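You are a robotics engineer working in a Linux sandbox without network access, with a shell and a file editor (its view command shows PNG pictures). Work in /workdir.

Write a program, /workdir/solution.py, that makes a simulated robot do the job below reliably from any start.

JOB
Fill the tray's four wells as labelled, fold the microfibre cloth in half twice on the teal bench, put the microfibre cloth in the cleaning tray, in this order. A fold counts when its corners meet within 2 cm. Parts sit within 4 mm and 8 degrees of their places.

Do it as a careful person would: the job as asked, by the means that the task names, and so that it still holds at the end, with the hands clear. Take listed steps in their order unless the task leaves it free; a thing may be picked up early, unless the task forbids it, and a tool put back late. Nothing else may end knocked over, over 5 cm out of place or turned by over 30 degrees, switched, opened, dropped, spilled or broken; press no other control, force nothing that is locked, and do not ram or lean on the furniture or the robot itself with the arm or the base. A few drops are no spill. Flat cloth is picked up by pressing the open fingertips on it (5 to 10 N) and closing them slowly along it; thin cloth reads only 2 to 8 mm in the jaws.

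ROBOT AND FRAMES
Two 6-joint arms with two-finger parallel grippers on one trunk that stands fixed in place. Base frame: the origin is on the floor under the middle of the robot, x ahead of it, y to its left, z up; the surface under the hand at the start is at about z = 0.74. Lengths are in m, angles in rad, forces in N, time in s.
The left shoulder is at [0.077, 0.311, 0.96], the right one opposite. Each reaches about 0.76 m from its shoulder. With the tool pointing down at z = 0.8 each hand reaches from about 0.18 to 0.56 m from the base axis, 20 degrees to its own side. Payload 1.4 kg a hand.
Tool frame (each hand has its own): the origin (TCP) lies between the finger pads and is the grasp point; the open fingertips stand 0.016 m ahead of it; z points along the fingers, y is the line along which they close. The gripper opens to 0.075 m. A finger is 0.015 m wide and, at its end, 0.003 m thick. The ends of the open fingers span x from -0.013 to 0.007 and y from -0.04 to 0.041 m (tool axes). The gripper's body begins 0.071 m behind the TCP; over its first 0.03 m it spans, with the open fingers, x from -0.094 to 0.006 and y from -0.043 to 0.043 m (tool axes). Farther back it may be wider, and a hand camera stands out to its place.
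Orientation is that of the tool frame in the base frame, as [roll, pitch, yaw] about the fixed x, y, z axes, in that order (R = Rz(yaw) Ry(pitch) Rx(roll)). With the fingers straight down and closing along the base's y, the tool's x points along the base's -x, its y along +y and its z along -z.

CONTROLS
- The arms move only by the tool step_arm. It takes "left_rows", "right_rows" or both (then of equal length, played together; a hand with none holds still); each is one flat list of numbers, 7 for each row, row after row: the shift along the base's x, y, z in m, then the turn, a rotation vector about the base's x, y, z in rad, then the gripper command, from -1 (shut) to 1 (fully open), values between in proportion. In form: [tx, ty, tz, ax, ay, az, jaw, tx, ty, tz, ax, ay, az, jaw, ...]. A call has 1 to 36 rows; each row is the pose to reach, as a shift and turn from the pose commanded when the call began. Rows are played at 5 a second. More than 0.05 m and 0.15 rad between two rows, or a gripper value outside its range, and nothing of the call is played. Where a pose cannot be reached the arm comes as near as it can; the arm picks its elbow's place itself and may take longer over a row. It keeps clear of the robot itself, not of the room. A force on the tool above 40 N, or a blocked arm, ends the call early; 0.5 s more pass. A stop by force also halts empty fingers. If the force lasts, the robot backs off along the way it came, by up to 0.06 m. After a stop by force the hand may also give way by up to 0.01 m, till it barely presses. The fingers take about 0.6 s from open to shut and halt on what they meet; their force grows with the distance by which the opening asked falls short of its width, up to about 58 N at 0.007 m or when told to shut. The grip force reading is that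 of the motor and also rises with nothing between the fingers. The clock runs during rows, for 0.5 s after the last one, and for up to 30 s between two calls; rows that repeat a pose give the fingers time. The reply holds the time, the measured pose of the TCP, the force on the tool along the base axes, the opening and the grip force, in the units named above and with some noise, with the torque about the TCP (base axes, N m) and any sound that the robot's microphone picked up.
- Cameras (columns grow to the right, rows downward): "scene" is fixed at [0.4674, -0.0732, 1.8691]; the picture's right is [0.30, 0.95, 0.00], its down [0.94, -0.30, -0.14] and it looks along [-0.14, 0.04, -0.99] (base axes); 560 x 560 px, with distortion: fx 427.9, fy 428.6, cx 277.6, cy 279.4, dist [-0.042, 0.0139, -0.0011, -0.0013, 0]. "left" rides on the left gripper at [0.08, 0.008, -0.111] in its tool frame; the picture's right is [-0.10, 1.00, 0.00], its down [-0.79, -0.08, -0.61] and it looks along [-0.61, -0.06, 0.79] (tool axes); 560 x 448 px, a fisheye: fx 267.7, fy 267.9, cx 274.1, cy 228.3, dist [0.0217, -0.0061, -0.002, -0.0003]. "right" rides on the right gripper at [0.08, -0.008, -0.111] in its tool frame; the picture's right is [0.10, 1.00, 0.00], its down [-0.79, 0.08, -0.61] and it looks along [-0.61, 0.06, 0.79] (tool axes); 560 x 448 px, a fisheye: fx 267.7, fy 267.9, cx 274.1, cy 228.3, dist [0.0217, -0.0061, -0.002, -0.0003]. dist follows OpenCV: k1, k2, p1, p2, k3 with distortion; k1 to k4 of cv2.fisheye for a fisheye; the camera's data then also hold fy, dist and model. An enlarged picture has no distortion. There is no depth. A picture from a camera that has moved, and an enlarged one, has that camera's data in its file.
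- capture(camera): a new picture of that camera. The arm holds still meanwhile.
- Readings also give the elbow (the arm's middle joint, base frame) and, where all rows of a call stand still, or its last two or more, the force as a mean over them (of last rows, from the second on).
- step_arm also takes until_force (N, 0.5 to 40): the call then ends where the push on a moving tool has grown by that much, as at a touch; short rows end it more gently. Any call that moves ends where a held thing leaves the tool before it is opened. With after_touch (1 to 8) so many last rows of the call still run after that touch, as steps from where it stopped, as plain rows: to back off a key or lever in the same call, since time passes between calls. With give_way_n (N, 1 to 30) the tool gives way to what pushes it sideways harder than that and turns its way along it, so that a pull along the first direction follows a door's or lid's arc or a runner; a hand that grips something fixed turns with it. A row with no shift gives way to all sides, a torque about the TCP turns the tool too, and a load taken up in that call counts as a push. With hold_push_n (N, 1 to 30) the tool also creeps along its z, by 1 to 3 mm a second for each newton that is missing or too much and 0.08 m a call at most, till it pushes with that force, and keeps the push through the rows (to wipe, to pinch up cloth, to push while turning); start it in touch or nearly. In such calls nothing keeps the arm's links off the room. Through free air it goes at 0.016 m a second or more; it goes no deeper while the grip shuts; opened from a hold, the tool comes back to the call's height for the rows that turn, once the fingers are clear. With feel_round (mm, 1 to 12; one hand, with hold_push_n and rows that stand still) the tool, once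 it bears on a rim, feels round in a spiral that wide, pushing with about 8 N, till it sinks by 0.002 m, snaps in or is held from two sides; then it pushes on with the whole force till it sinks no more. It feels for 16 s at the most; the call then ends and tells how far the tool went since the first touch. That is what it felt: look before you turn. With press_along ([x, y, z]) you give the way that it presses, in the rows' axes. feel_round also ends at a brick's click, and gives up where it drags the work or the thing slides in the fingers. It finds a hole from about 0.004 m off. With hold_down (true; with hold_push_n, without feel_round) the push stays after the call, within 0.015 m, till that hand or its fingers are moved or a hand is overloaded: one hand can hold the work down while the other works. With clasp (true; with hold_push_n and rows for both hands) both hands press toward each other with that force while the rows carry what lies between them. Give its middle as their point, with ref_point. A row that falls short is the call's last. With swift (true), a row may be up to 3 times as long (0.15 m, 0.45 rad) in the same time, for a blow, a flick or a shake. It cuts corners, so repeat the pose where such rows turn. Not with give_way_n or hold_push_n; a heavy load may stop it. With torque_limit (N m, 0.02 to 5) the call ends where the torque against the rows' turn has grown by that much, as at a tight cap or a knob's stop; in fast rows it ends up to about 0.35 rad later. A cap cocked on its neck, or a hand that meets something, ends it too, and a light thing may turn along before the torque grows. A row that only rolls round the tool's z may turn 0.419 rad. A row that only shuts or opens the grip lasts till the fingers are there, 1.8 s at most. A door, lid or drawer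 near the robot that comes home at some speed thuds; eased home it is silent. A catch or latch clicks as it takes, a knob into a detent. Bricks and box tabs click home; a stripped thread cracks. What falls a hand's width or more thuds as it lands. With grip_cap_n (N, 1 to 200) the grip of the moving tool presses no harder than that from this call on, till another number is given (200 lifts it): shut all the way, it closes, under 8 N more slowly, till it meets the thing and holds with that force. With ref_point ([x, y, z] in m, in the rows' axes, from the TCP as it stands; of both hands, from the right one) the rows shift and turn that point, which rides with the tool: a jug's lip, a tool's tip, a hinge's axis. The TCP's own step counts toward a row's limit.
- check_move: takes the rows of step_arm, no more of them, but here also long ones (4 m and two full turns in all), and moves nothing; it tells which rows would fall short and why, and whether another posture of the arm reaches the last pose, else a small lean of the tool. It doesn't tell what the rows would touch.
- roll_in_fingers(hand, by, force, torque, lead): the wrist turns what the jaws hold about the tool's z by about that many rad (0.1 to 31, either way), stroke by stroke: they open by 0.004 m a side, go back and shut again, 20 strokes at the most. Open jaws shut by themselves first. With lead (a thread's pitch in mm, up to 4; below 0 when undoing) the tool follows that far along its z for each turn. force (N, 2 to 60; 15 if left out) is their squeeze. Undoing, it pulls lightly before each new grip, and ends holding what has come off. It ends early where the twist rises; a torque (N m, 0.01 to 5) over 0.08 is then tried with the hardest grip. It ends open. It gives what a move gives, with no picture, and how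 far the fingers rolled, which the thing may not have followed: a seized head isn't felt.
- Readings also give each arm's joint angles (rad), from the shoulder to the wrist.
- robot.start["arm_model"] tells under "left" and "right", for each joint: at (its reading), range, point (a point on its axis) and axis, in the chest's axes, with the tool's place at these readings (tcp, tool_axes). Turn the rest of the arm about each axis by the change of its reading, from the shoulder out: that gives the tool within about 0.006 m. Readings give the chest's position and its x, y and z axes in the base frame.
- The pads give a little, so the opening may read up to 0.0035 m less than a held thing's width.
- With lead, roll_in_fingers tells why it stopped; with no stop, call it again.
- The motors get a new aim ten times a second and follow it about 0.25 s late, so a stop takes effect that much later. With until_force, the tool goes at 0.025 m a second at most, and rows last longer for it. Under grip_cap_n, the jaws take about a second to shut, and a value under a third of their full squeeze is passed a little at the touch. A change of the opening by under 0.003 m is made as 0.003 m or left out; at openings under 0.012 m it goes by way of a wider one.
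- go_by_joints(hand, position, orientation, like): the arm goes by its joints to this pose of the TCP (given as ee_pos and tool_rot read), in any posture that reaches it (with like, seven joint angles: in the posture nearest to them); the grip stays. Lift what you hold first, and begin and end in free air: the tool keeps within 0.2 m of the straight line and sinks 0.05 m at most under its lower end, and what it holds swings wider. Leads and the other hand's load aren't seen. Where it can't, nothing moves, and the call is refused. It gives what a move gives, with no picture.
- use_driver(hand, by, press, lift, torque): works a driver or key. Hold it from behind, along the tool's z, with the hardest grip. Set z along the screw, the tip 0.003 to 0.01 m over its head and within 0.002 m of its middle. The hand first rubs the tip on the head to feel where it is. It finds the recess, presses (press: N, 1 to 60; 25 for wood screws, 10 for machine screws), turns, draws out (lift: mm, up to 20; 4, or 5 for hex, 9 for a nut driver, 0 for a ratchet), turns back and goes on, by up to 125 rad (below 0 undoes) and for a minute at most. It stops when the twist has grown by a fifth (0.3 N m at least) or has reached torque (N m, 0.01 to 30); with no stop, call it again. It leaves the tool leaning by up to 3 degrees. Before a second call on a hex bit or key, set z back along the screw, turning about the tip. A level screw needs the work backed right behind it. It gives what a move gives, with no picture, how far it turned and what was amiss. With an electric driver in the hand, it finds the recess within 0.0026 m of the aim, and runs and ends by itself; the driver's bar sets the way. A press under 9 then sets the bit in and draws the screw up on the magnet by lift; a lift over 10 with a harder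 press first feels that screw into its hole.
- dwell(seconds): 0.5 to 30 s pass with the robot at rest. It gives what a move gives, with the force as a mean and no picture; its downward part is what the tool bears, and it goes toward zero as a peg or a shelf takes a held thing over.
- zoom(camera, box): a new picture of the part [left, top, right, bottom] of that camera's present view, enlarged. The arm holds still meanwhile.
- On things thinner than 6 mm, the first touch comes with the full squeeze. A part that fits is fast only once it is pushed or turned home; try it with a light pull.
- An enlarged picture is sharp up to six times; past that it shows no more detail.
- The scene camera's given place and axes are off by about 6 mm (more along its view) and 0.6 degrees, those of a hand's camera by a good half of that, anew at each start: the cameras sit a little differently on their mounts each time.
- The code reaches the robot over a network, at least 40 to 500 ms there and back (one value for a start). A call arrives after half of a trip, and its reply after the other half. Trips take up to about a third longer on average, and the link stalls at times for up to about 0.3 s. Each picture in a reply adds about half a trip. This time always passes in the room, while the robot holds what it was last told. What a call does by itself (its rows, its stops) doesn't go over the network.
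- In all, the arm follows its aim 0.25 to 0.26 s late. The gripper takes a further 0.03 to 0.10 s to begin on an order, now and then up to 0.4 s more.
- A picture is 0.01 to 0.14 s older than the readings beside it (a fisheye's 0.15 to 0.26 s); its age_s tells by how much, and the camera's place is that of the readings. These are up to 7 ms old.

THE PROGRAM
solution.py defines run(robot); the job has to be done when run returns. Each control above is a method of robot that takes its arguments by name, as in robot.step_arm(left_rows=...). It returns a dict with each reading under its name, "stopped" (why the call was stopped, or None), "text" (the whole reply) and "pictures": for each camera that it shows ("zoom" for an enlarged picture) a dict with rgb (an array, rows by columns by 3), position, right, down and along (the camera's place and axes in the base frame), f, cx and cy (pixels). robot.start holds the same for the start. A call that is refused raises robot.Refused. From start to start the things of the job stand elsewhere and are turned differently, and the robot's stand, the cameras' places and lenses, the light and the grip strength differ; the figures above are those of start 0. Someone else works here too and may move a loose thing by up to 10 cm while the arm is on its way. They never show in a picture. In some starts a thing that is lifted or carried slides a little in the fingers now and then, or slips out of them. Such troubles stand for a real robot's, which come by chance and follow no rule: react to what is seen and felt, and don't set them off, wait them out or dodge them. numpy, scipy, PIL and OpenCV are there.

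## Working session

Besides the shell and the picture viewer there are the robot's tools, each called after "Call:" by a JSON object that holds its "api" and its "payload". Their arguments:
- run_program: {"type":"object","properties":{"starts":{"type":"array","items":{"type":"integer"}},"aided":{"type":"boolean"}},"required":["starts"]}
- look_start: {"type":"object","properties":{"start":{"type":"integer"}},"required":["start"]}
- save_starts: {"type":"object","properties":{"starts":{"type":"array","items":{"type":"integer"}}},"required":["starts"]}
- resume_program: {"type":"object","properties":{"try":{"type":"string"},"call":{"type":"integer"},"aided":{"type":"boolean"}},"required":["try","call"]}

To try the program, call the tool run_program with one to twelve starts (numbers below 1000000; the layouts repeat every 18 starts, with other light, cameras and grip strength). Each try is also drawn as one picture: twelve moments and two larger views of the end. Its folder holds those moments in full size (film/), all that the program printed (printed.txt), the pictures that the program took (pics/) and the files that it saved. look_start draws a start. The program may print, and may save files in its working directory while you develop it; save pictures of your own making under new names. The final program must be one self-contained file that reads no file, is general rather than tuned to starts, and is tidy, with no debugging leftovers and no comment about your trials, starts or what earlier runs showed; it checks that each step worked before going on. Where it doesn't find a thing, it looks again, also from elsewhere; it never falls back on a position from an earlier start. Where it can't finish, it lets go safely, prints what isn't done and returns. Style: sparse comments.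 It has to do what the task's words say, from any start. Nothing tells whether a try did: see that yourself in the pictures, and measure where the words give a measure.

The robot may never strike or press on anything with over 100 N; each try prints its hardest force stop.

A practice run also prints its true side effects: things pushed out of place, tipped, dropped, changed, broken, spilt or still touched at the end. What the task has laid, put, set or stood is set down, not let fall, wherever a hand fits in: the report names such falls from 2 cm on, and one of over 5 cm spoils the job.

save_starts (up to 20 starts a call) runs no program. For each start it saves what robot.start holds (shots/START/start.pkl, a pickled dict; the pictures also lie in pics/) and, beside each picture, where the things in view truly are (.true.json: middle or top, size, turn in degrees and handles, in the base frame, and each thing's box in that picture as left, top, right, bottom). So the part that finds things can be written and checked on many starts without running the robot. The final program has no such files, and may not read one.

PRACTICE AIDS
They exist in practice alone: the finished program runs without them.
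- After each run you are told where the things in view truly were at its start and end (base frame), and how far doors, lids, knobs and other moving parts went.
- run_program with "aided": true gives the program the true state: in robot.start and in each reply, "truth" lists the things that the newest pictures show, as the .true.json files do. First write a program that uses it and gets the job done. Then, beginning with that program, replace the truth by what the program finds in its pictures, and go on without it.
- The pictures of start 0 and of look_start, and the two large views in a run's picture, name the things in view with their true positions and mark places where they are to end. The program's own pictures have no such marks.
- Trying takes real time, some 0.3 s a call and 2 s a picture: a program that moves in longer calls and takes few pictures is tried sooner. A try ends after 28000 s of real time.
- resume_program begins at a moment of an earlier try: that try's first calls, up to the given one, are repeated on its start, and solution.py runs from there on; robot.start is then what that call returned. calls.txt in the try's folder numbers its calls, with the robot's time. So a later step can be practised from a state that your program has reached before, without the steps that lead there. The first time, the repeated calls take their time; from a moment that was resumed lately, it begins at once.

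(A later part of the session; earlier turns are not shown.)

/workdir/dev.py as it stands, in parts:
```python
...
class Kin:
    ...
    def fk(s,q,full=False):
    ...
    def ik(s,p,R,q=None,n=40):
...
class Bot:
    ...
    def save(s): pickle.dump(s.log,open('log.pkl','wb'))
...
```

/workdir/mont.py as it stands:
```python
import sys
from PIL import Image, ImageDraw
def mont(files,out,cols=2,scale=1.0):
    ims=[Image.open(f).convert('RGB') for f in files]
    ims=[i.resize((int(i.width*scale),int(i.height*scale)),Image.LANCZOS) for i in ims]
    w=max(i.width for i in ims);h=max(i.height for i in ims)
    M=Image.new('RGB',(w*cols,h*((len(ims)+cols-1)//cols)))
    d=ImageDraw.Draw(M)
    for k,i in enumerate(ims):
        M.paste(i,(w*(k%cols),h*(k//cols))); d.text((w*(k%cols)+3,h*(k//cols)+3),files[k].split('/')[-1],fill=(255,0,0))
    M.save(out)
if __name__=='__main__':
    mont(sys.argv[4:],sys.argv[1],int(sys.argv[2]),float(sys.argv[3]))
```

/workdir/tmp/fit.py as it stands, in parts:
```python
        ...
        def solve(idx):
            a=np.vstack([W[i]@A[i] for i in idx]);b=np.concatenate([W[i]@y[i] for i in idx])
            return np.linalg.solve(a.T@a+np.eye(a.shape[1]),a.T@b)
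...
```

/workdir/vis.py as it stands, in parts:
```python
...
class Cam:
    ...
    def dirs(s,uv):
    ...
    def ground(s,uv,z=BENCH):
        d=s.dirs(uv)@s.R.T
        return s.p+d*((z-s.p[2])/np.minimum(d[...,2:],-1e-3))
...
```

```bash
cd /workdir; grep -i -e reach -e stop runs/005_start5/dev.txt | cut -c1-200; python3 -c "
from dev import *
log=pickle.load(open('runs/005_start5/log.pkl','rb'))
S=[e for e in log if 'qc' in e]
for e in S:
    print(e['r']['t'],*[np.round((e['qc'][h]-S[0]['qc'][h])[1:2]*1e3).astype(int).tolist()+[np.round((e['q'][h]-S[0]['qc'][h])*1e3*[1,1,-1,1,-1,1]).astype(int).tolist()] for h in H], e['r']['right_ft_force'])
"; ls runs/005_start5/pics/*.png | xargs -n1 basename | tr '\n' ' '
```

```text
16.6 [0, [-6, -7, -10, 20, 22, -16]] [0, [-7, -22, -21, 31, 18, -12]] [-3.8, -1.0, -0.5]
17.6 [6, [-2, -7, -8, 20, 21, -6]] [6, [-5, -18, -17, 30, 18, -9]] [-4.3, -1.6, -0.3]
18.7 [12, [-1, -5, -5, 20, 22, -2]] [12, [-5, -17, -16, 30, 18, -4]] [-3.6, -1.2, 0.4]
19.8 [18, [3, -3, -5, 20, 22, 4]] [18, [2, -3, 2, 31, 20, 9]] [-4.2, -1.6, -0.2]
20.8 [24, [10, 6, 4, 20, 22, 11]] [24, [3, 1, 2, 31, 22, 12]] [-5.1, -2.1, 0.2]
21.8 [30, [10, 7, 6, 20, 24, 17]] [30, [7, 4, 5, 31, 22, 16]] [-4.5, 0.3, -0.5]
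22.9 [36, [13, 14, 9, 20, 26, 25]] [36, [10, 11, 12, 31, 23, 21]] [-4.9, -1.0, 0.7]
24.0 [42, [15, 25, 23, 26, 28, 25]] [42, [12, 13, 14, 31, 29, 26]] [-4.0, -0.7, -1.0]
25.0 [48, [20, 27, 25, 29, 28, 36]] [48, [19, 22, 23, 31, 29, 36]] [-5.3, -1.2, -0.1]
26.2 [54, [20, 30, 30, 34, 33, 38]] [54, [19, 25, 25, 33, 39, 43]] [-3.8, -1.5, -0.4]
27.2 [60, [24, 37, 35, 41, 36, 48]] [60, [22, 39, 40, 38, 41, 49]] [-5.2, -0.6, -0.6]
28.2 [60, [24, 37, 37, 45, 36, 50]] [60, [24, 39, 40, 42, 41, 50]] [-5.3, -1.4, -1.3]
29.3 [60, [24, 37, 37, 45, 36, 50]] [60, [24, 39, 42, 42, 41, 50]] [-4.6, -1.6, -0.8]
30.4 [60, [24, 39, 37, 45, 36, 50]] [60, [24, 39, 42, 42, 41, 50]] [-5.2, -0.3, -0.6]
31.4 [54, [24, 37, 39, 45, 36, 50]] [54, [24, 39, 46, 44, 41, 49]] [-2.5, -0.6, 0.3]
32.5 [48, [24, 37, 39, 45, 35, 48]] [48, [24, 39, 46, 44, 41, 49]] [-1.5, -1.0, 0.6]
33.5 [42, [22, 37, 39, 45, 35, 48]] [42, [21, 39, 44, 44, 39, 49]] [0.3, -0.5, -0.1]
34.6 [36, [19, 37, 39, 45, 35, 45]] [36, [19, 37, 44, 42, 39, 47]] [1.6, 0.8, 0.2]
35.6 [30, [19, 37, 39, 45, 33, 41]] [30, [19, 37, 40, 42, 37, 43]] [2.0, 1.6, 0.1]
36.7 [24, [17, 37, 39, 45, 33, 36]] [24, [17, 37, 40, 42, 37, 35]] [2.5, 0.0, -0.2]
37.7 [18, [15, 37, 39, 41, 31, 27]] [18, [17, 37, 39, 42, 36, 29]] [3.3, 0.7, 1.0]
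38.9 [12, [10, 35, 37, 38, 31, 24]] [12, [12, 36, 28, 37, 32, 26]] [3.7, 1.3, 0.3]
39.9 [6, [10, 35, 32, 31, 28, 22]] [6, [10, 36, 28, 37, 22, 19]] [3.7, 0.9, -0.1]
40.9 [0, [10, 35, 28, 22, 17, 13]] [0, [9, 36, 26, 30, 20, 12]] [4.7, 1.1, 0.4]
42.0 [-6, [3, 34, 20, 14, 15, 6]] [-6, [7, 30, 14, 23, 8, 10]] [4.5, 0.5, -0.5]
43.0 [-12, [3, 25, 13, 8, 7, 4]] [-12, [2, 25, 11, 17, 4, 2]] [4.8, 1.4, -0.8]
44.1 [-18, [-2, 14, 2, 1, 3, -1]] [-18, [0, 24, 9, 14, -3, -7]] [3.9, 0.8, 0.3]
45.1 [-24, [-4, 13, 2, 1, -6, -4]] [-24, [-4, 11, -9, 0, -8, -11]] [4.9, 0.2, -0.8]
46.2 [-30, [-6, 4, -8, -6, -9, -16]] [-30, [-7, 10, -9, -3, -10, -16]] [3.7, 0.4, -1.3]
47.2 [-36, [-11, -1, -10, -13, -14, -25]] [-36, [-7, 4, -9, -5, -20, -18]] [5.8, 0.2, -0.2]
48.3 [-40, [-14, -10, -14, -14, -18, -30]] [-40, [-9, 1, -10, -5, -24, -23]] [4.2, 1.0, -0.9]
49.4 [-40, [-14, -10, -14, -16, -18, -30]] [-40, [-9, 1, -12, -5, -24, -23]] [4.7, 0.6, -0.7]
50.6 [40, [8, 25, 25, 27, 19, 18]] [40, [9, 20, 25, 19, 27, 26]] [-4.7, -0.9, -0.8]
51.9 [-40, [-23, -12, -26, -18, -16, -25]] [-40, [-19, 3, -22, -10, -18, -26]] [4.8, 1.1, -0.1]
52.9 [20, [6, -5, -3, -6, -7, -1]] [20, [-5, 3, 4, -9, 3, -5]] [-3.8, 0.2, -0.8]
54.0 [-20, [-4, -3, -1, 1, -11, -8]] [-20, [-9, 3, -2, -5, -3, -5]] [3.4, 1.2, 0.0]
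55.0 [0, [-1, -3, -1, 0, -9, -9]] [0, [-5, 4, -2, -5, -3, -5]] [-0.1, -0.4, -0.6]
56.1 [30, [5, 7, 7, 10, 7, 8]] [30, [2, 11, 12, 7, 13, 9]] [-4.4, -1.0, -0.4]
57.1 [32, [8, 7, 7, 14, 10, 13]] [32, [5, 11, 12, 7, 16, 16]] [-3.9, -1.7, -0.3]
58.1 [34, [10, 9, 7, 14, 17, 17]] [34, [5, 11, 12, 11, 18, 21]] [-4.5, -0.4, -0.9]
59.2 [36, [13, 13, 11, 17, 17, 25]] [36, [9, 11, 12, 11, 18, 22]] [-4.4, -0.9, -0.1]
60.2 [38, [15, 18, 20, 24, 17, 27]] [38, [10, 13, 14, 12, 20, 28]] [-4.5, -1.0, 0.9]
61.2 [40, [15, 18, 20, 26, 19, 27]] [40, [10, 18, 14, 14, 27, 28]] [-4.5, -1.4, -0.5]
62.3 [42, [17, 18, 20, 26, 19, 27]] [42, [10, 20, 23, 21, 29, 29]] [-4.2, 0.6, -0.7]
000_left.png 000_right.png 000_scene.png 002_scene.png 003_zoom.png 004_zoom.png 005_zoom.png 006_zoom.png 007_zoom.png 008_zoom.png 009_zoom.png 010_zoom.png 068_right.png 069_zoom.png 072_right.png 073_zoom.png 076_right.png 077_zoom.png 079_right.png 080_zoom.png 083_right.png 084_zoom.png 088_left.png 089_zoom.png 090_right.png 091_zoom.png 093_left.png 094_zoom.png 096_right.png 097_zoom.png 099_left.png 100_zoom.png 101_right.png 102_zoom.png 105_right.png 106_zoom.png 109_right.png 110_zoom.png 111_left.png 117_left.png 118_zoom.png 121_left.png 122_zoom.png 124_left.png 125_zoom.png 128_left.png 129_zoom.png 
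```

```bash
cd /workdir; P=runs/005_start5/pics; python3 mont.py tmp/a.png 3 1 $P/{089,094,100,106,110}_zoom.png $P/111_left.png $P/{118,122,125}_zoom.png; python3 mont.py tmp/b.png 3 1 $P/{129,009,069,073,080,084}_zoom.png
```

```text
(no output)
```

View /workdir/tmp/a.png

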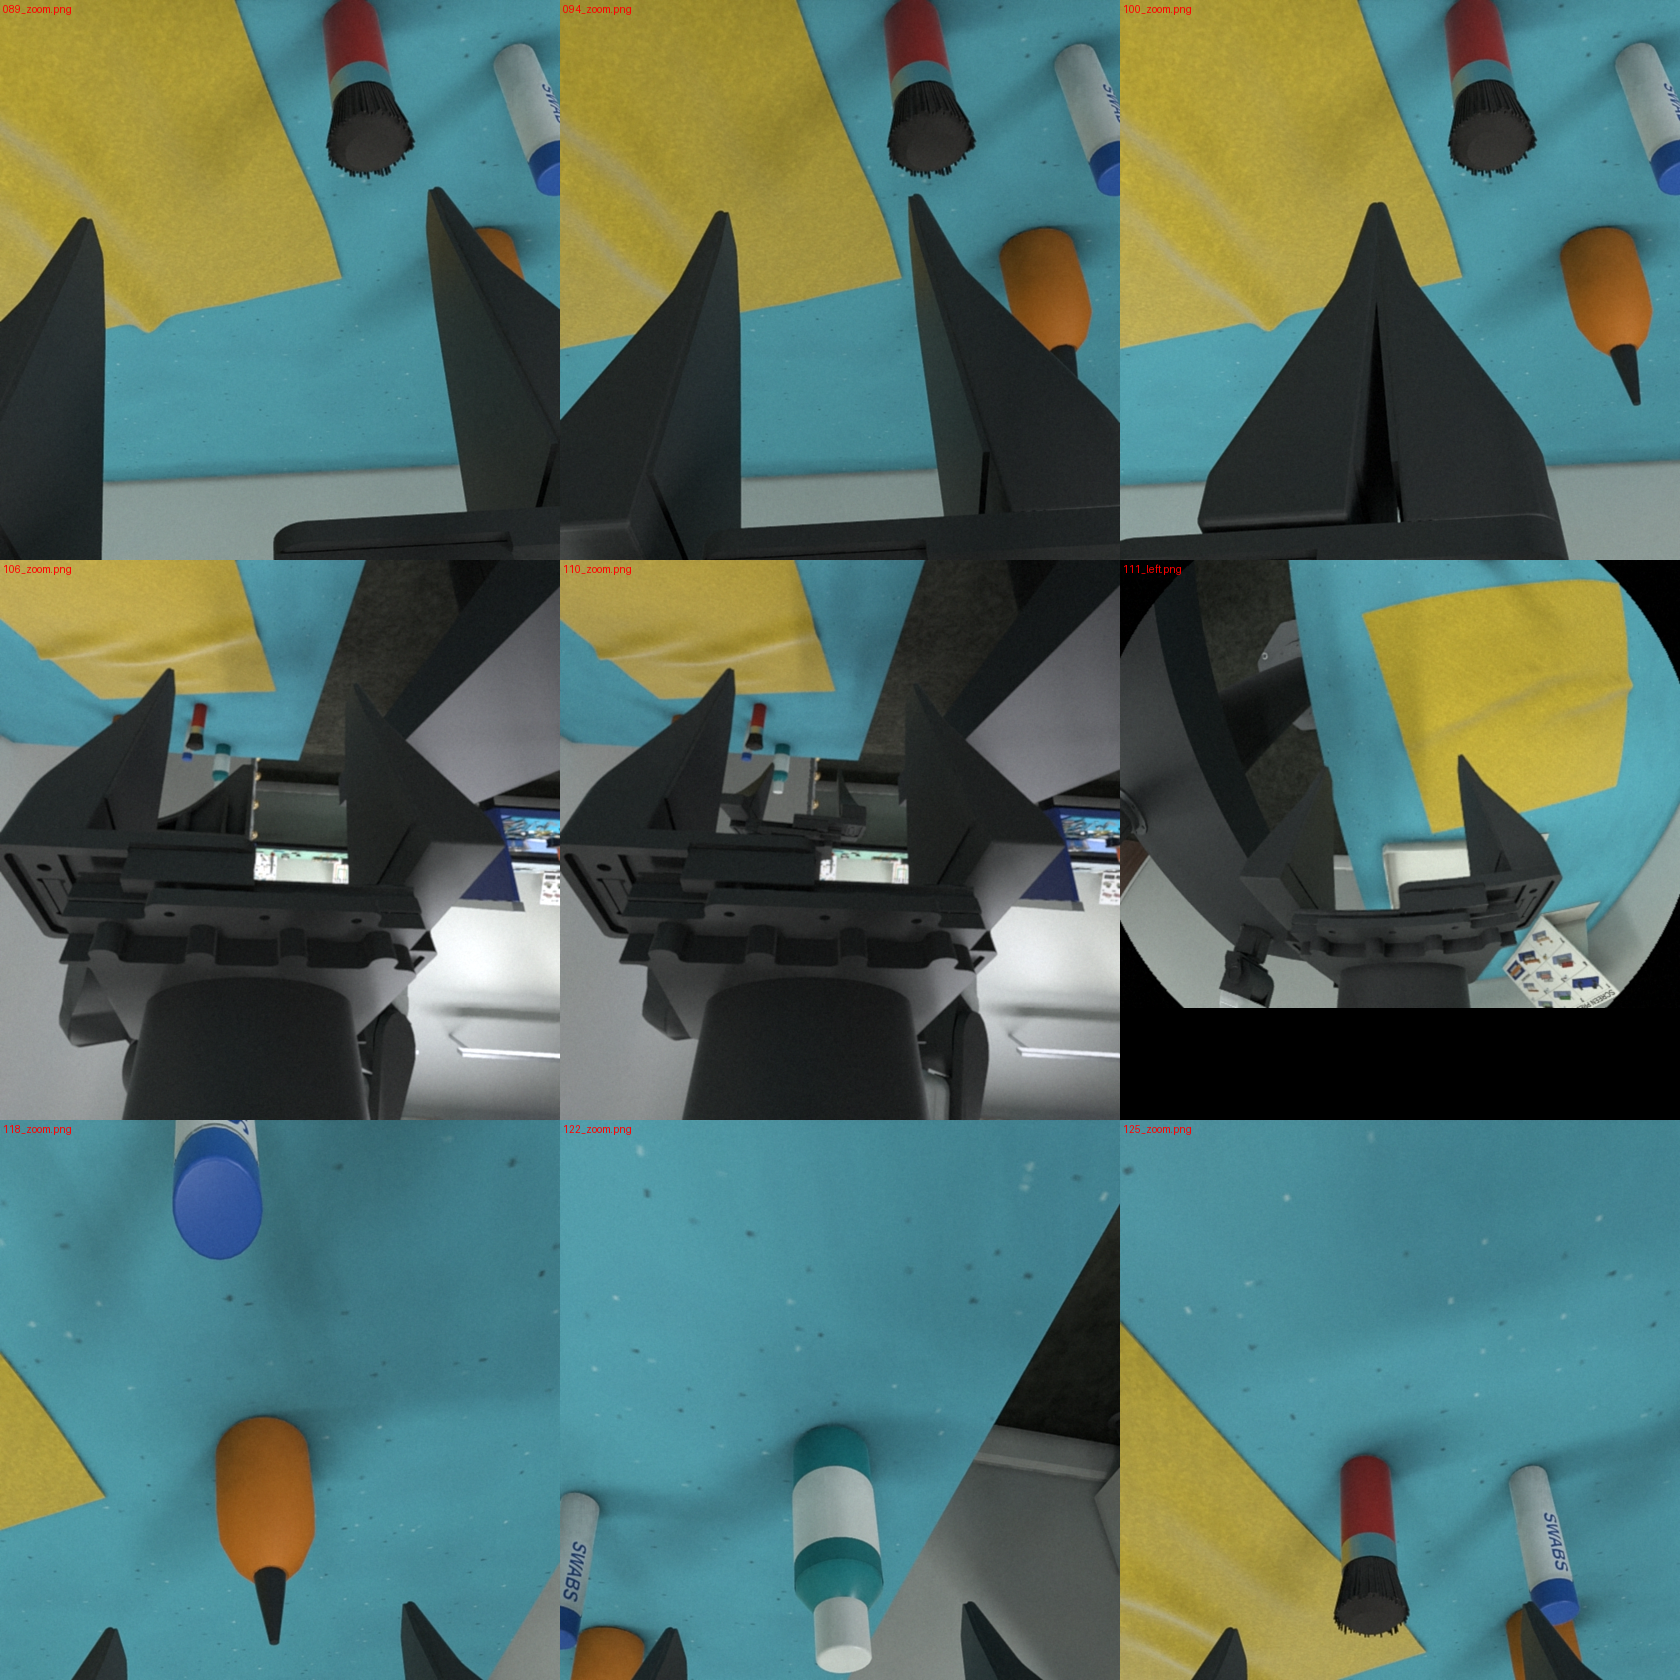

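View /workdir/tmp/b.png

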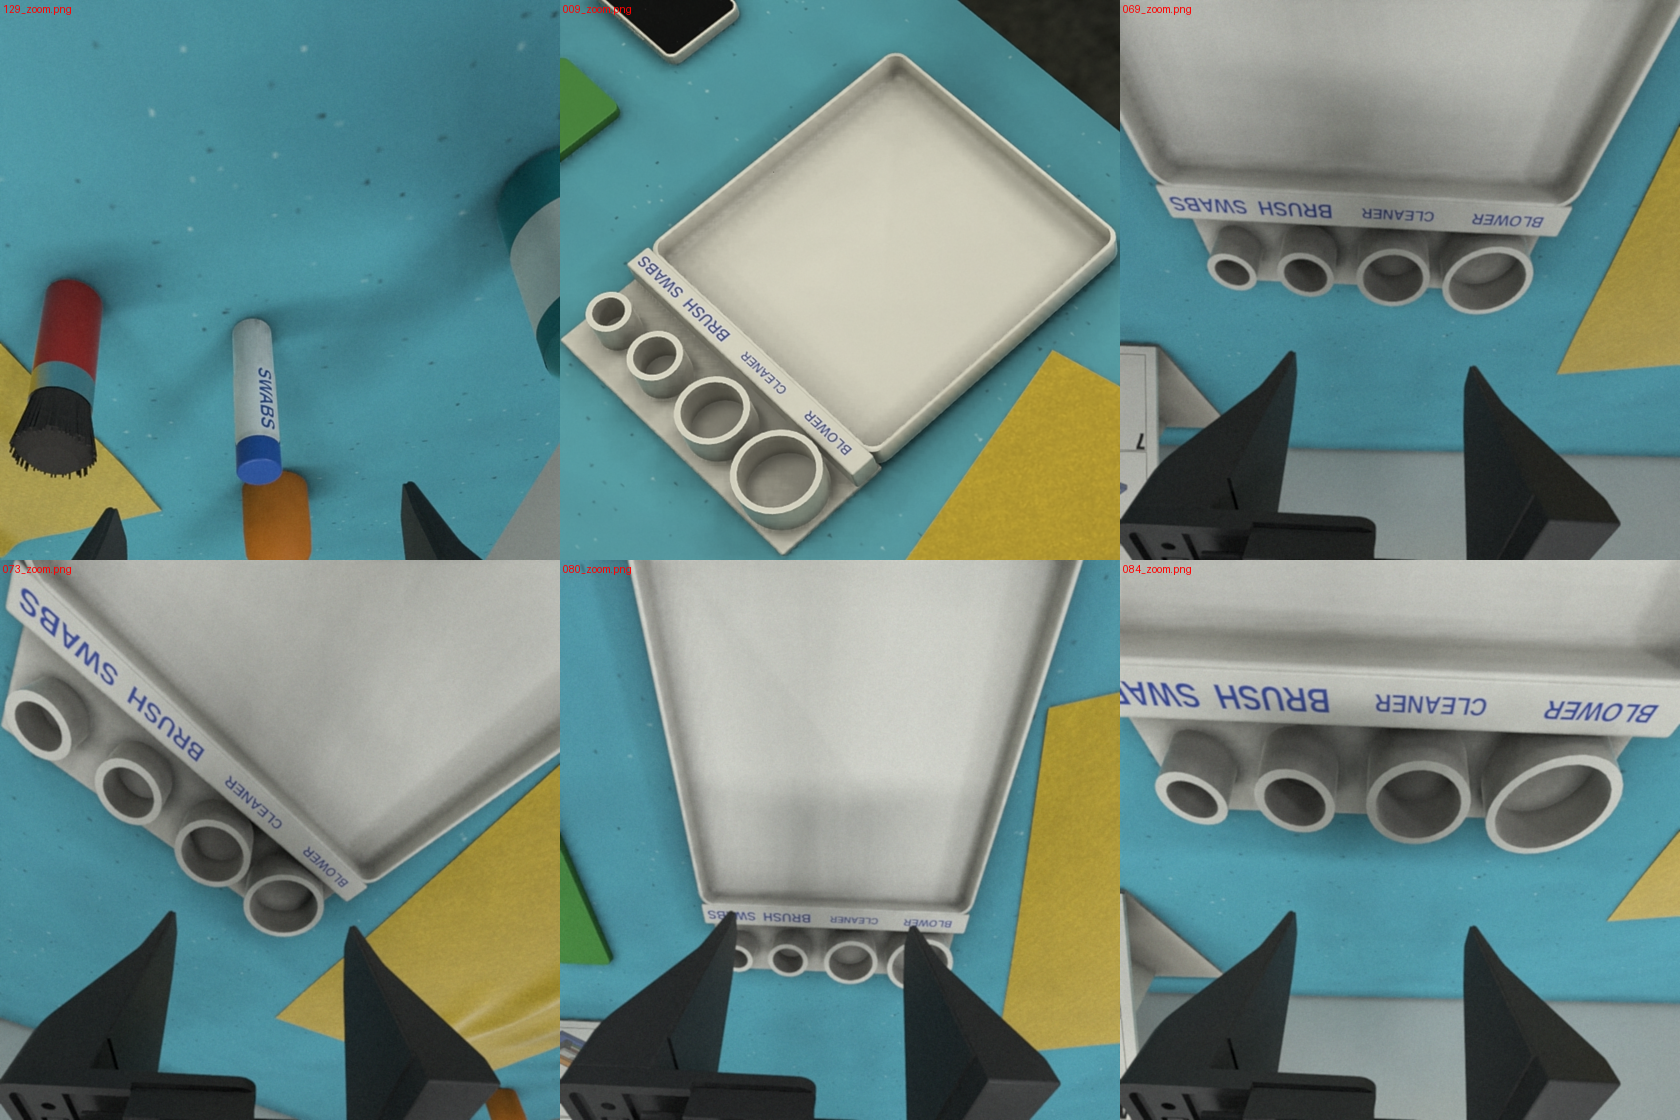

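```bash
cd /workdir; cat > tmp/kp.py <<'EOF'
import sys; sys.path.insert(0,'/workdir')
from dev import *
s=pickle.load(open('shots/0/start.pkl','rb'))
K={h:Kin(s['arm_model'][h]) for h in H}
log=pickle.load(open('runs/005_start5/log.pkl','rb'))
for h in H:
    S=[e for e in log if 'qc' in e]
    D=np.array([e['qc'][h]-e['q'][h] for e in S])
    T=np.array([-K[h].fk(e['q'][h],True)[2].T@np.r_[e['r'][h+'_ft_force'],e['r'][h+'_wrist_torque']] for e in S])
    for j in range(6):
        a=np.polyfit(D[:,j],T[:,j],1); print(h,j,a,np.std(T[:,j]-np.polyval(a,D[:,j])))
for run in ('004_start14','004_start2','004_start3'):
    log=pickle.load(open(f'runs/{run}/log.pkl','rb')); h='right'
    S=[e for e in log if e['name']=='step pose' and np.linalg.norm(e['cmd'][h][0]-e['pose'][h][0])<0.03][-22:]
    D=np.array([K[h].ik(*e['cmd'][h],e['q'][h])[0]-e['q'][h] for e in S])
    T=np.array([-K[h].fk(e['q'][h],True)[2].T@np.r_[e['r'][h+'_ft_force'],e['r'][h+'_wrist_torque']] for e in S])
    print(run,[np.round(np.polyfit(D[:,j],T[:,j],1),2) for j in range(6)])
EOF
python3 tmp/kp.py; python3 -c "
from PIL import Image
ims=[Image.open(f'runs/005_start5/pics/{n}_zoom.png') for n in ('089','091','100')]
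M=Image.new('RGB',(1500,500))
M.paste(ims[0].crop((60,200,110,250)).resize((500,500),Image.BICUBIC),(0,0))
M.paste(ims[0].crop((415,170,465,220)).resize((500,500),Image.BICUBIC),(500,0))
M.paste(ims[2].crop((235,190,285,240)).resize((500,500),Image.BICUBIC),(1000,0))
M.point(lambda v:min(255,int(255*(v/255)**0.6))).save('tmp/a.png')"
```

```text
left 0 [23.2643  0.0039] 0.16942047667776686
left 1 [-17.7428  -0.0972] 0.18324708754714356
left 2 [59.812  -0.0714] 0.3600670401549717
left 3 [-40.7745  -0.2986] 0.4521414933546089
left 4 [ 5.9697 -0.0147] 0.10470122568037223
left 5 [6.9279 0.0026] 0.04710874234924845
right 0 [18.2196  0.0053] 0.27568757451016507
right 1 [-14.8991  -0.1959] 0.28116974169502995
right 2 [63.618  -0.1583] 0.3436367270934117
right 3 [-33.3699  -0.3851] 0.5732071569284974
right 4 [ 5.8302 -0.0248] 0.11302115861269457
right 5 [5.0563 0.0075] 0.038648067253955774
004_start14 [array([6.18, 0.03]), array([-13.19,  -0.08]), array([51.24,  0.06]), array([-11.29,  -0.2 ]), array([ 2.22, -0.01]), array([ 3.57, -0.01])]
004_start2 [array([26.73, -0.11]), array([-6.94,  0.05]), array([48.07, -0.11]), array([-18.19,  -0.2 ]), array([2.96, 0.02]), array([ 3.16, -0.01])]
004_start3 [array([35.35,  0.25]), array([-13.61,   0.05]), array([46.99,  0.6 ]), array([-13.77,  -0.16]), array([1.97, 0.01]), array([ 3.29, -0.04])]
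```

View /workdir/tmp/a.png

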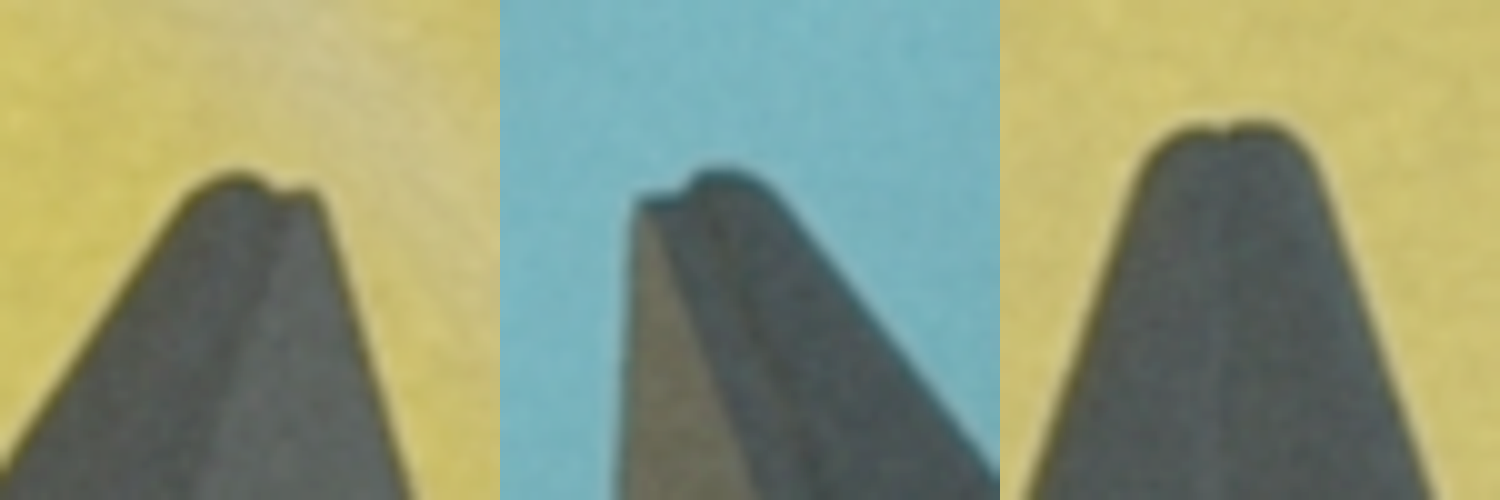

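```bash
cd /workdir; cat > tmp/g.py <<'EOF'
import sys; sys.path.insert(0,'/workdir')
from dev import *; from vis import *
import json
S=lambda i:pickle.load(open(f'shots/{i}/start.pkl','rb'))
def tri(obs):
    A=np.zeros((3,3));b=np.zeros(3)
    for i,uv in obs:
        c=Cam(S(i)['pictures']['scene']); d=c.R@c.dirs(np.array(uv,float)); M=np.eye(3)-np.outer(d,d); A+=M;b+=M@c.p
    return np.linalg.solve(A,b)
print('front left',tri([(0,(430,164)),(6,(157,134)),(3,(442,176)),(9,(283,110)),(15,(464,195)),(1,(301,117))]))
print('back left',tri([(0,(401,84)),(6,(62,134)),(3,(427,92)),(1,(220,60))]))
print('front right',tri([(0,(104,264)),(6,(140,502)),(9,(82,465)),(15,(86,232)),(1,(66,430))]))
print('mast',tri([(0,(243,139)),(6,(58,303)),(9,(101,235)),(15,(268,134)),(1,(111,213))]))
for i,uv in ((0,(517,240)),(6,(270,70)),(9,(432,64)),(1,(459,86)),(12,(483,246))):
    c=Cam(S(i)['pictures']['scene']); t=[o for o in json.load(open(f'shots/{i}/pics/000_scene.true.json'))['things'] if o['name']=='teal bench'][0]['top']
    print(i,[c.ground(np.array(uv,float),z)-[t[0],t[1],0] for z in (0.6,0.8,1.0)],t)
EOF
python3 tmp/g.py; python3 mont.py tmp/a.png 3 1 runs/004_start14/pics/004_scene.png runs/004_start2/pics/004_scene.png runs/004_start3/pics/004_scene.png shots/{1,15,5}/pics/000_left.png
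```

```text
front left [0.1457 0.4551 0.8145]
back left [-0.1074  0.4741  0.7848]
front right [ 0.1613 -0.4232  0.8544]
mast [-0.0464  0.0038  0.8684]
0 [array([-0.202 ,  1.0984,  0.6   ]), array([-0.1908,  0.9728,  0.8   ]), array([-0.1795,  0.8473,  1.    ])] [0.598, -0.375, 0.74]
6 [array([-0.2163,  1.0918,  0.6   ]), array([-0.214 ,  0.9686,  0.8   ]), array([-0.2118,  0.8454,  1.    ])] [0.648, -0.325, 0.74]
9 [array([-0.2102,  1.1436,  0.6   ]), array([-0.2032,  1.0214,  0.8   ]), array([-0.1961,  0.8993,  1.    ])] [0.598, -0.275, 0.74]
1 [array([-0.208 ,  1.1439,  0.6   ]), array([-0.1991,  1.0272,  0.8   ]), array([-0.1902,  0.9106,  1.    ])] [0.598, -0.275, 0.74]
12 [array([-0.1529,  1.1115,  0.6   ]), array([-0.1506,  0.9935,  0.8   ]), array([-0.1483,  0.8756,  1.    ])] [0.648, -0.325, 0.74]
```

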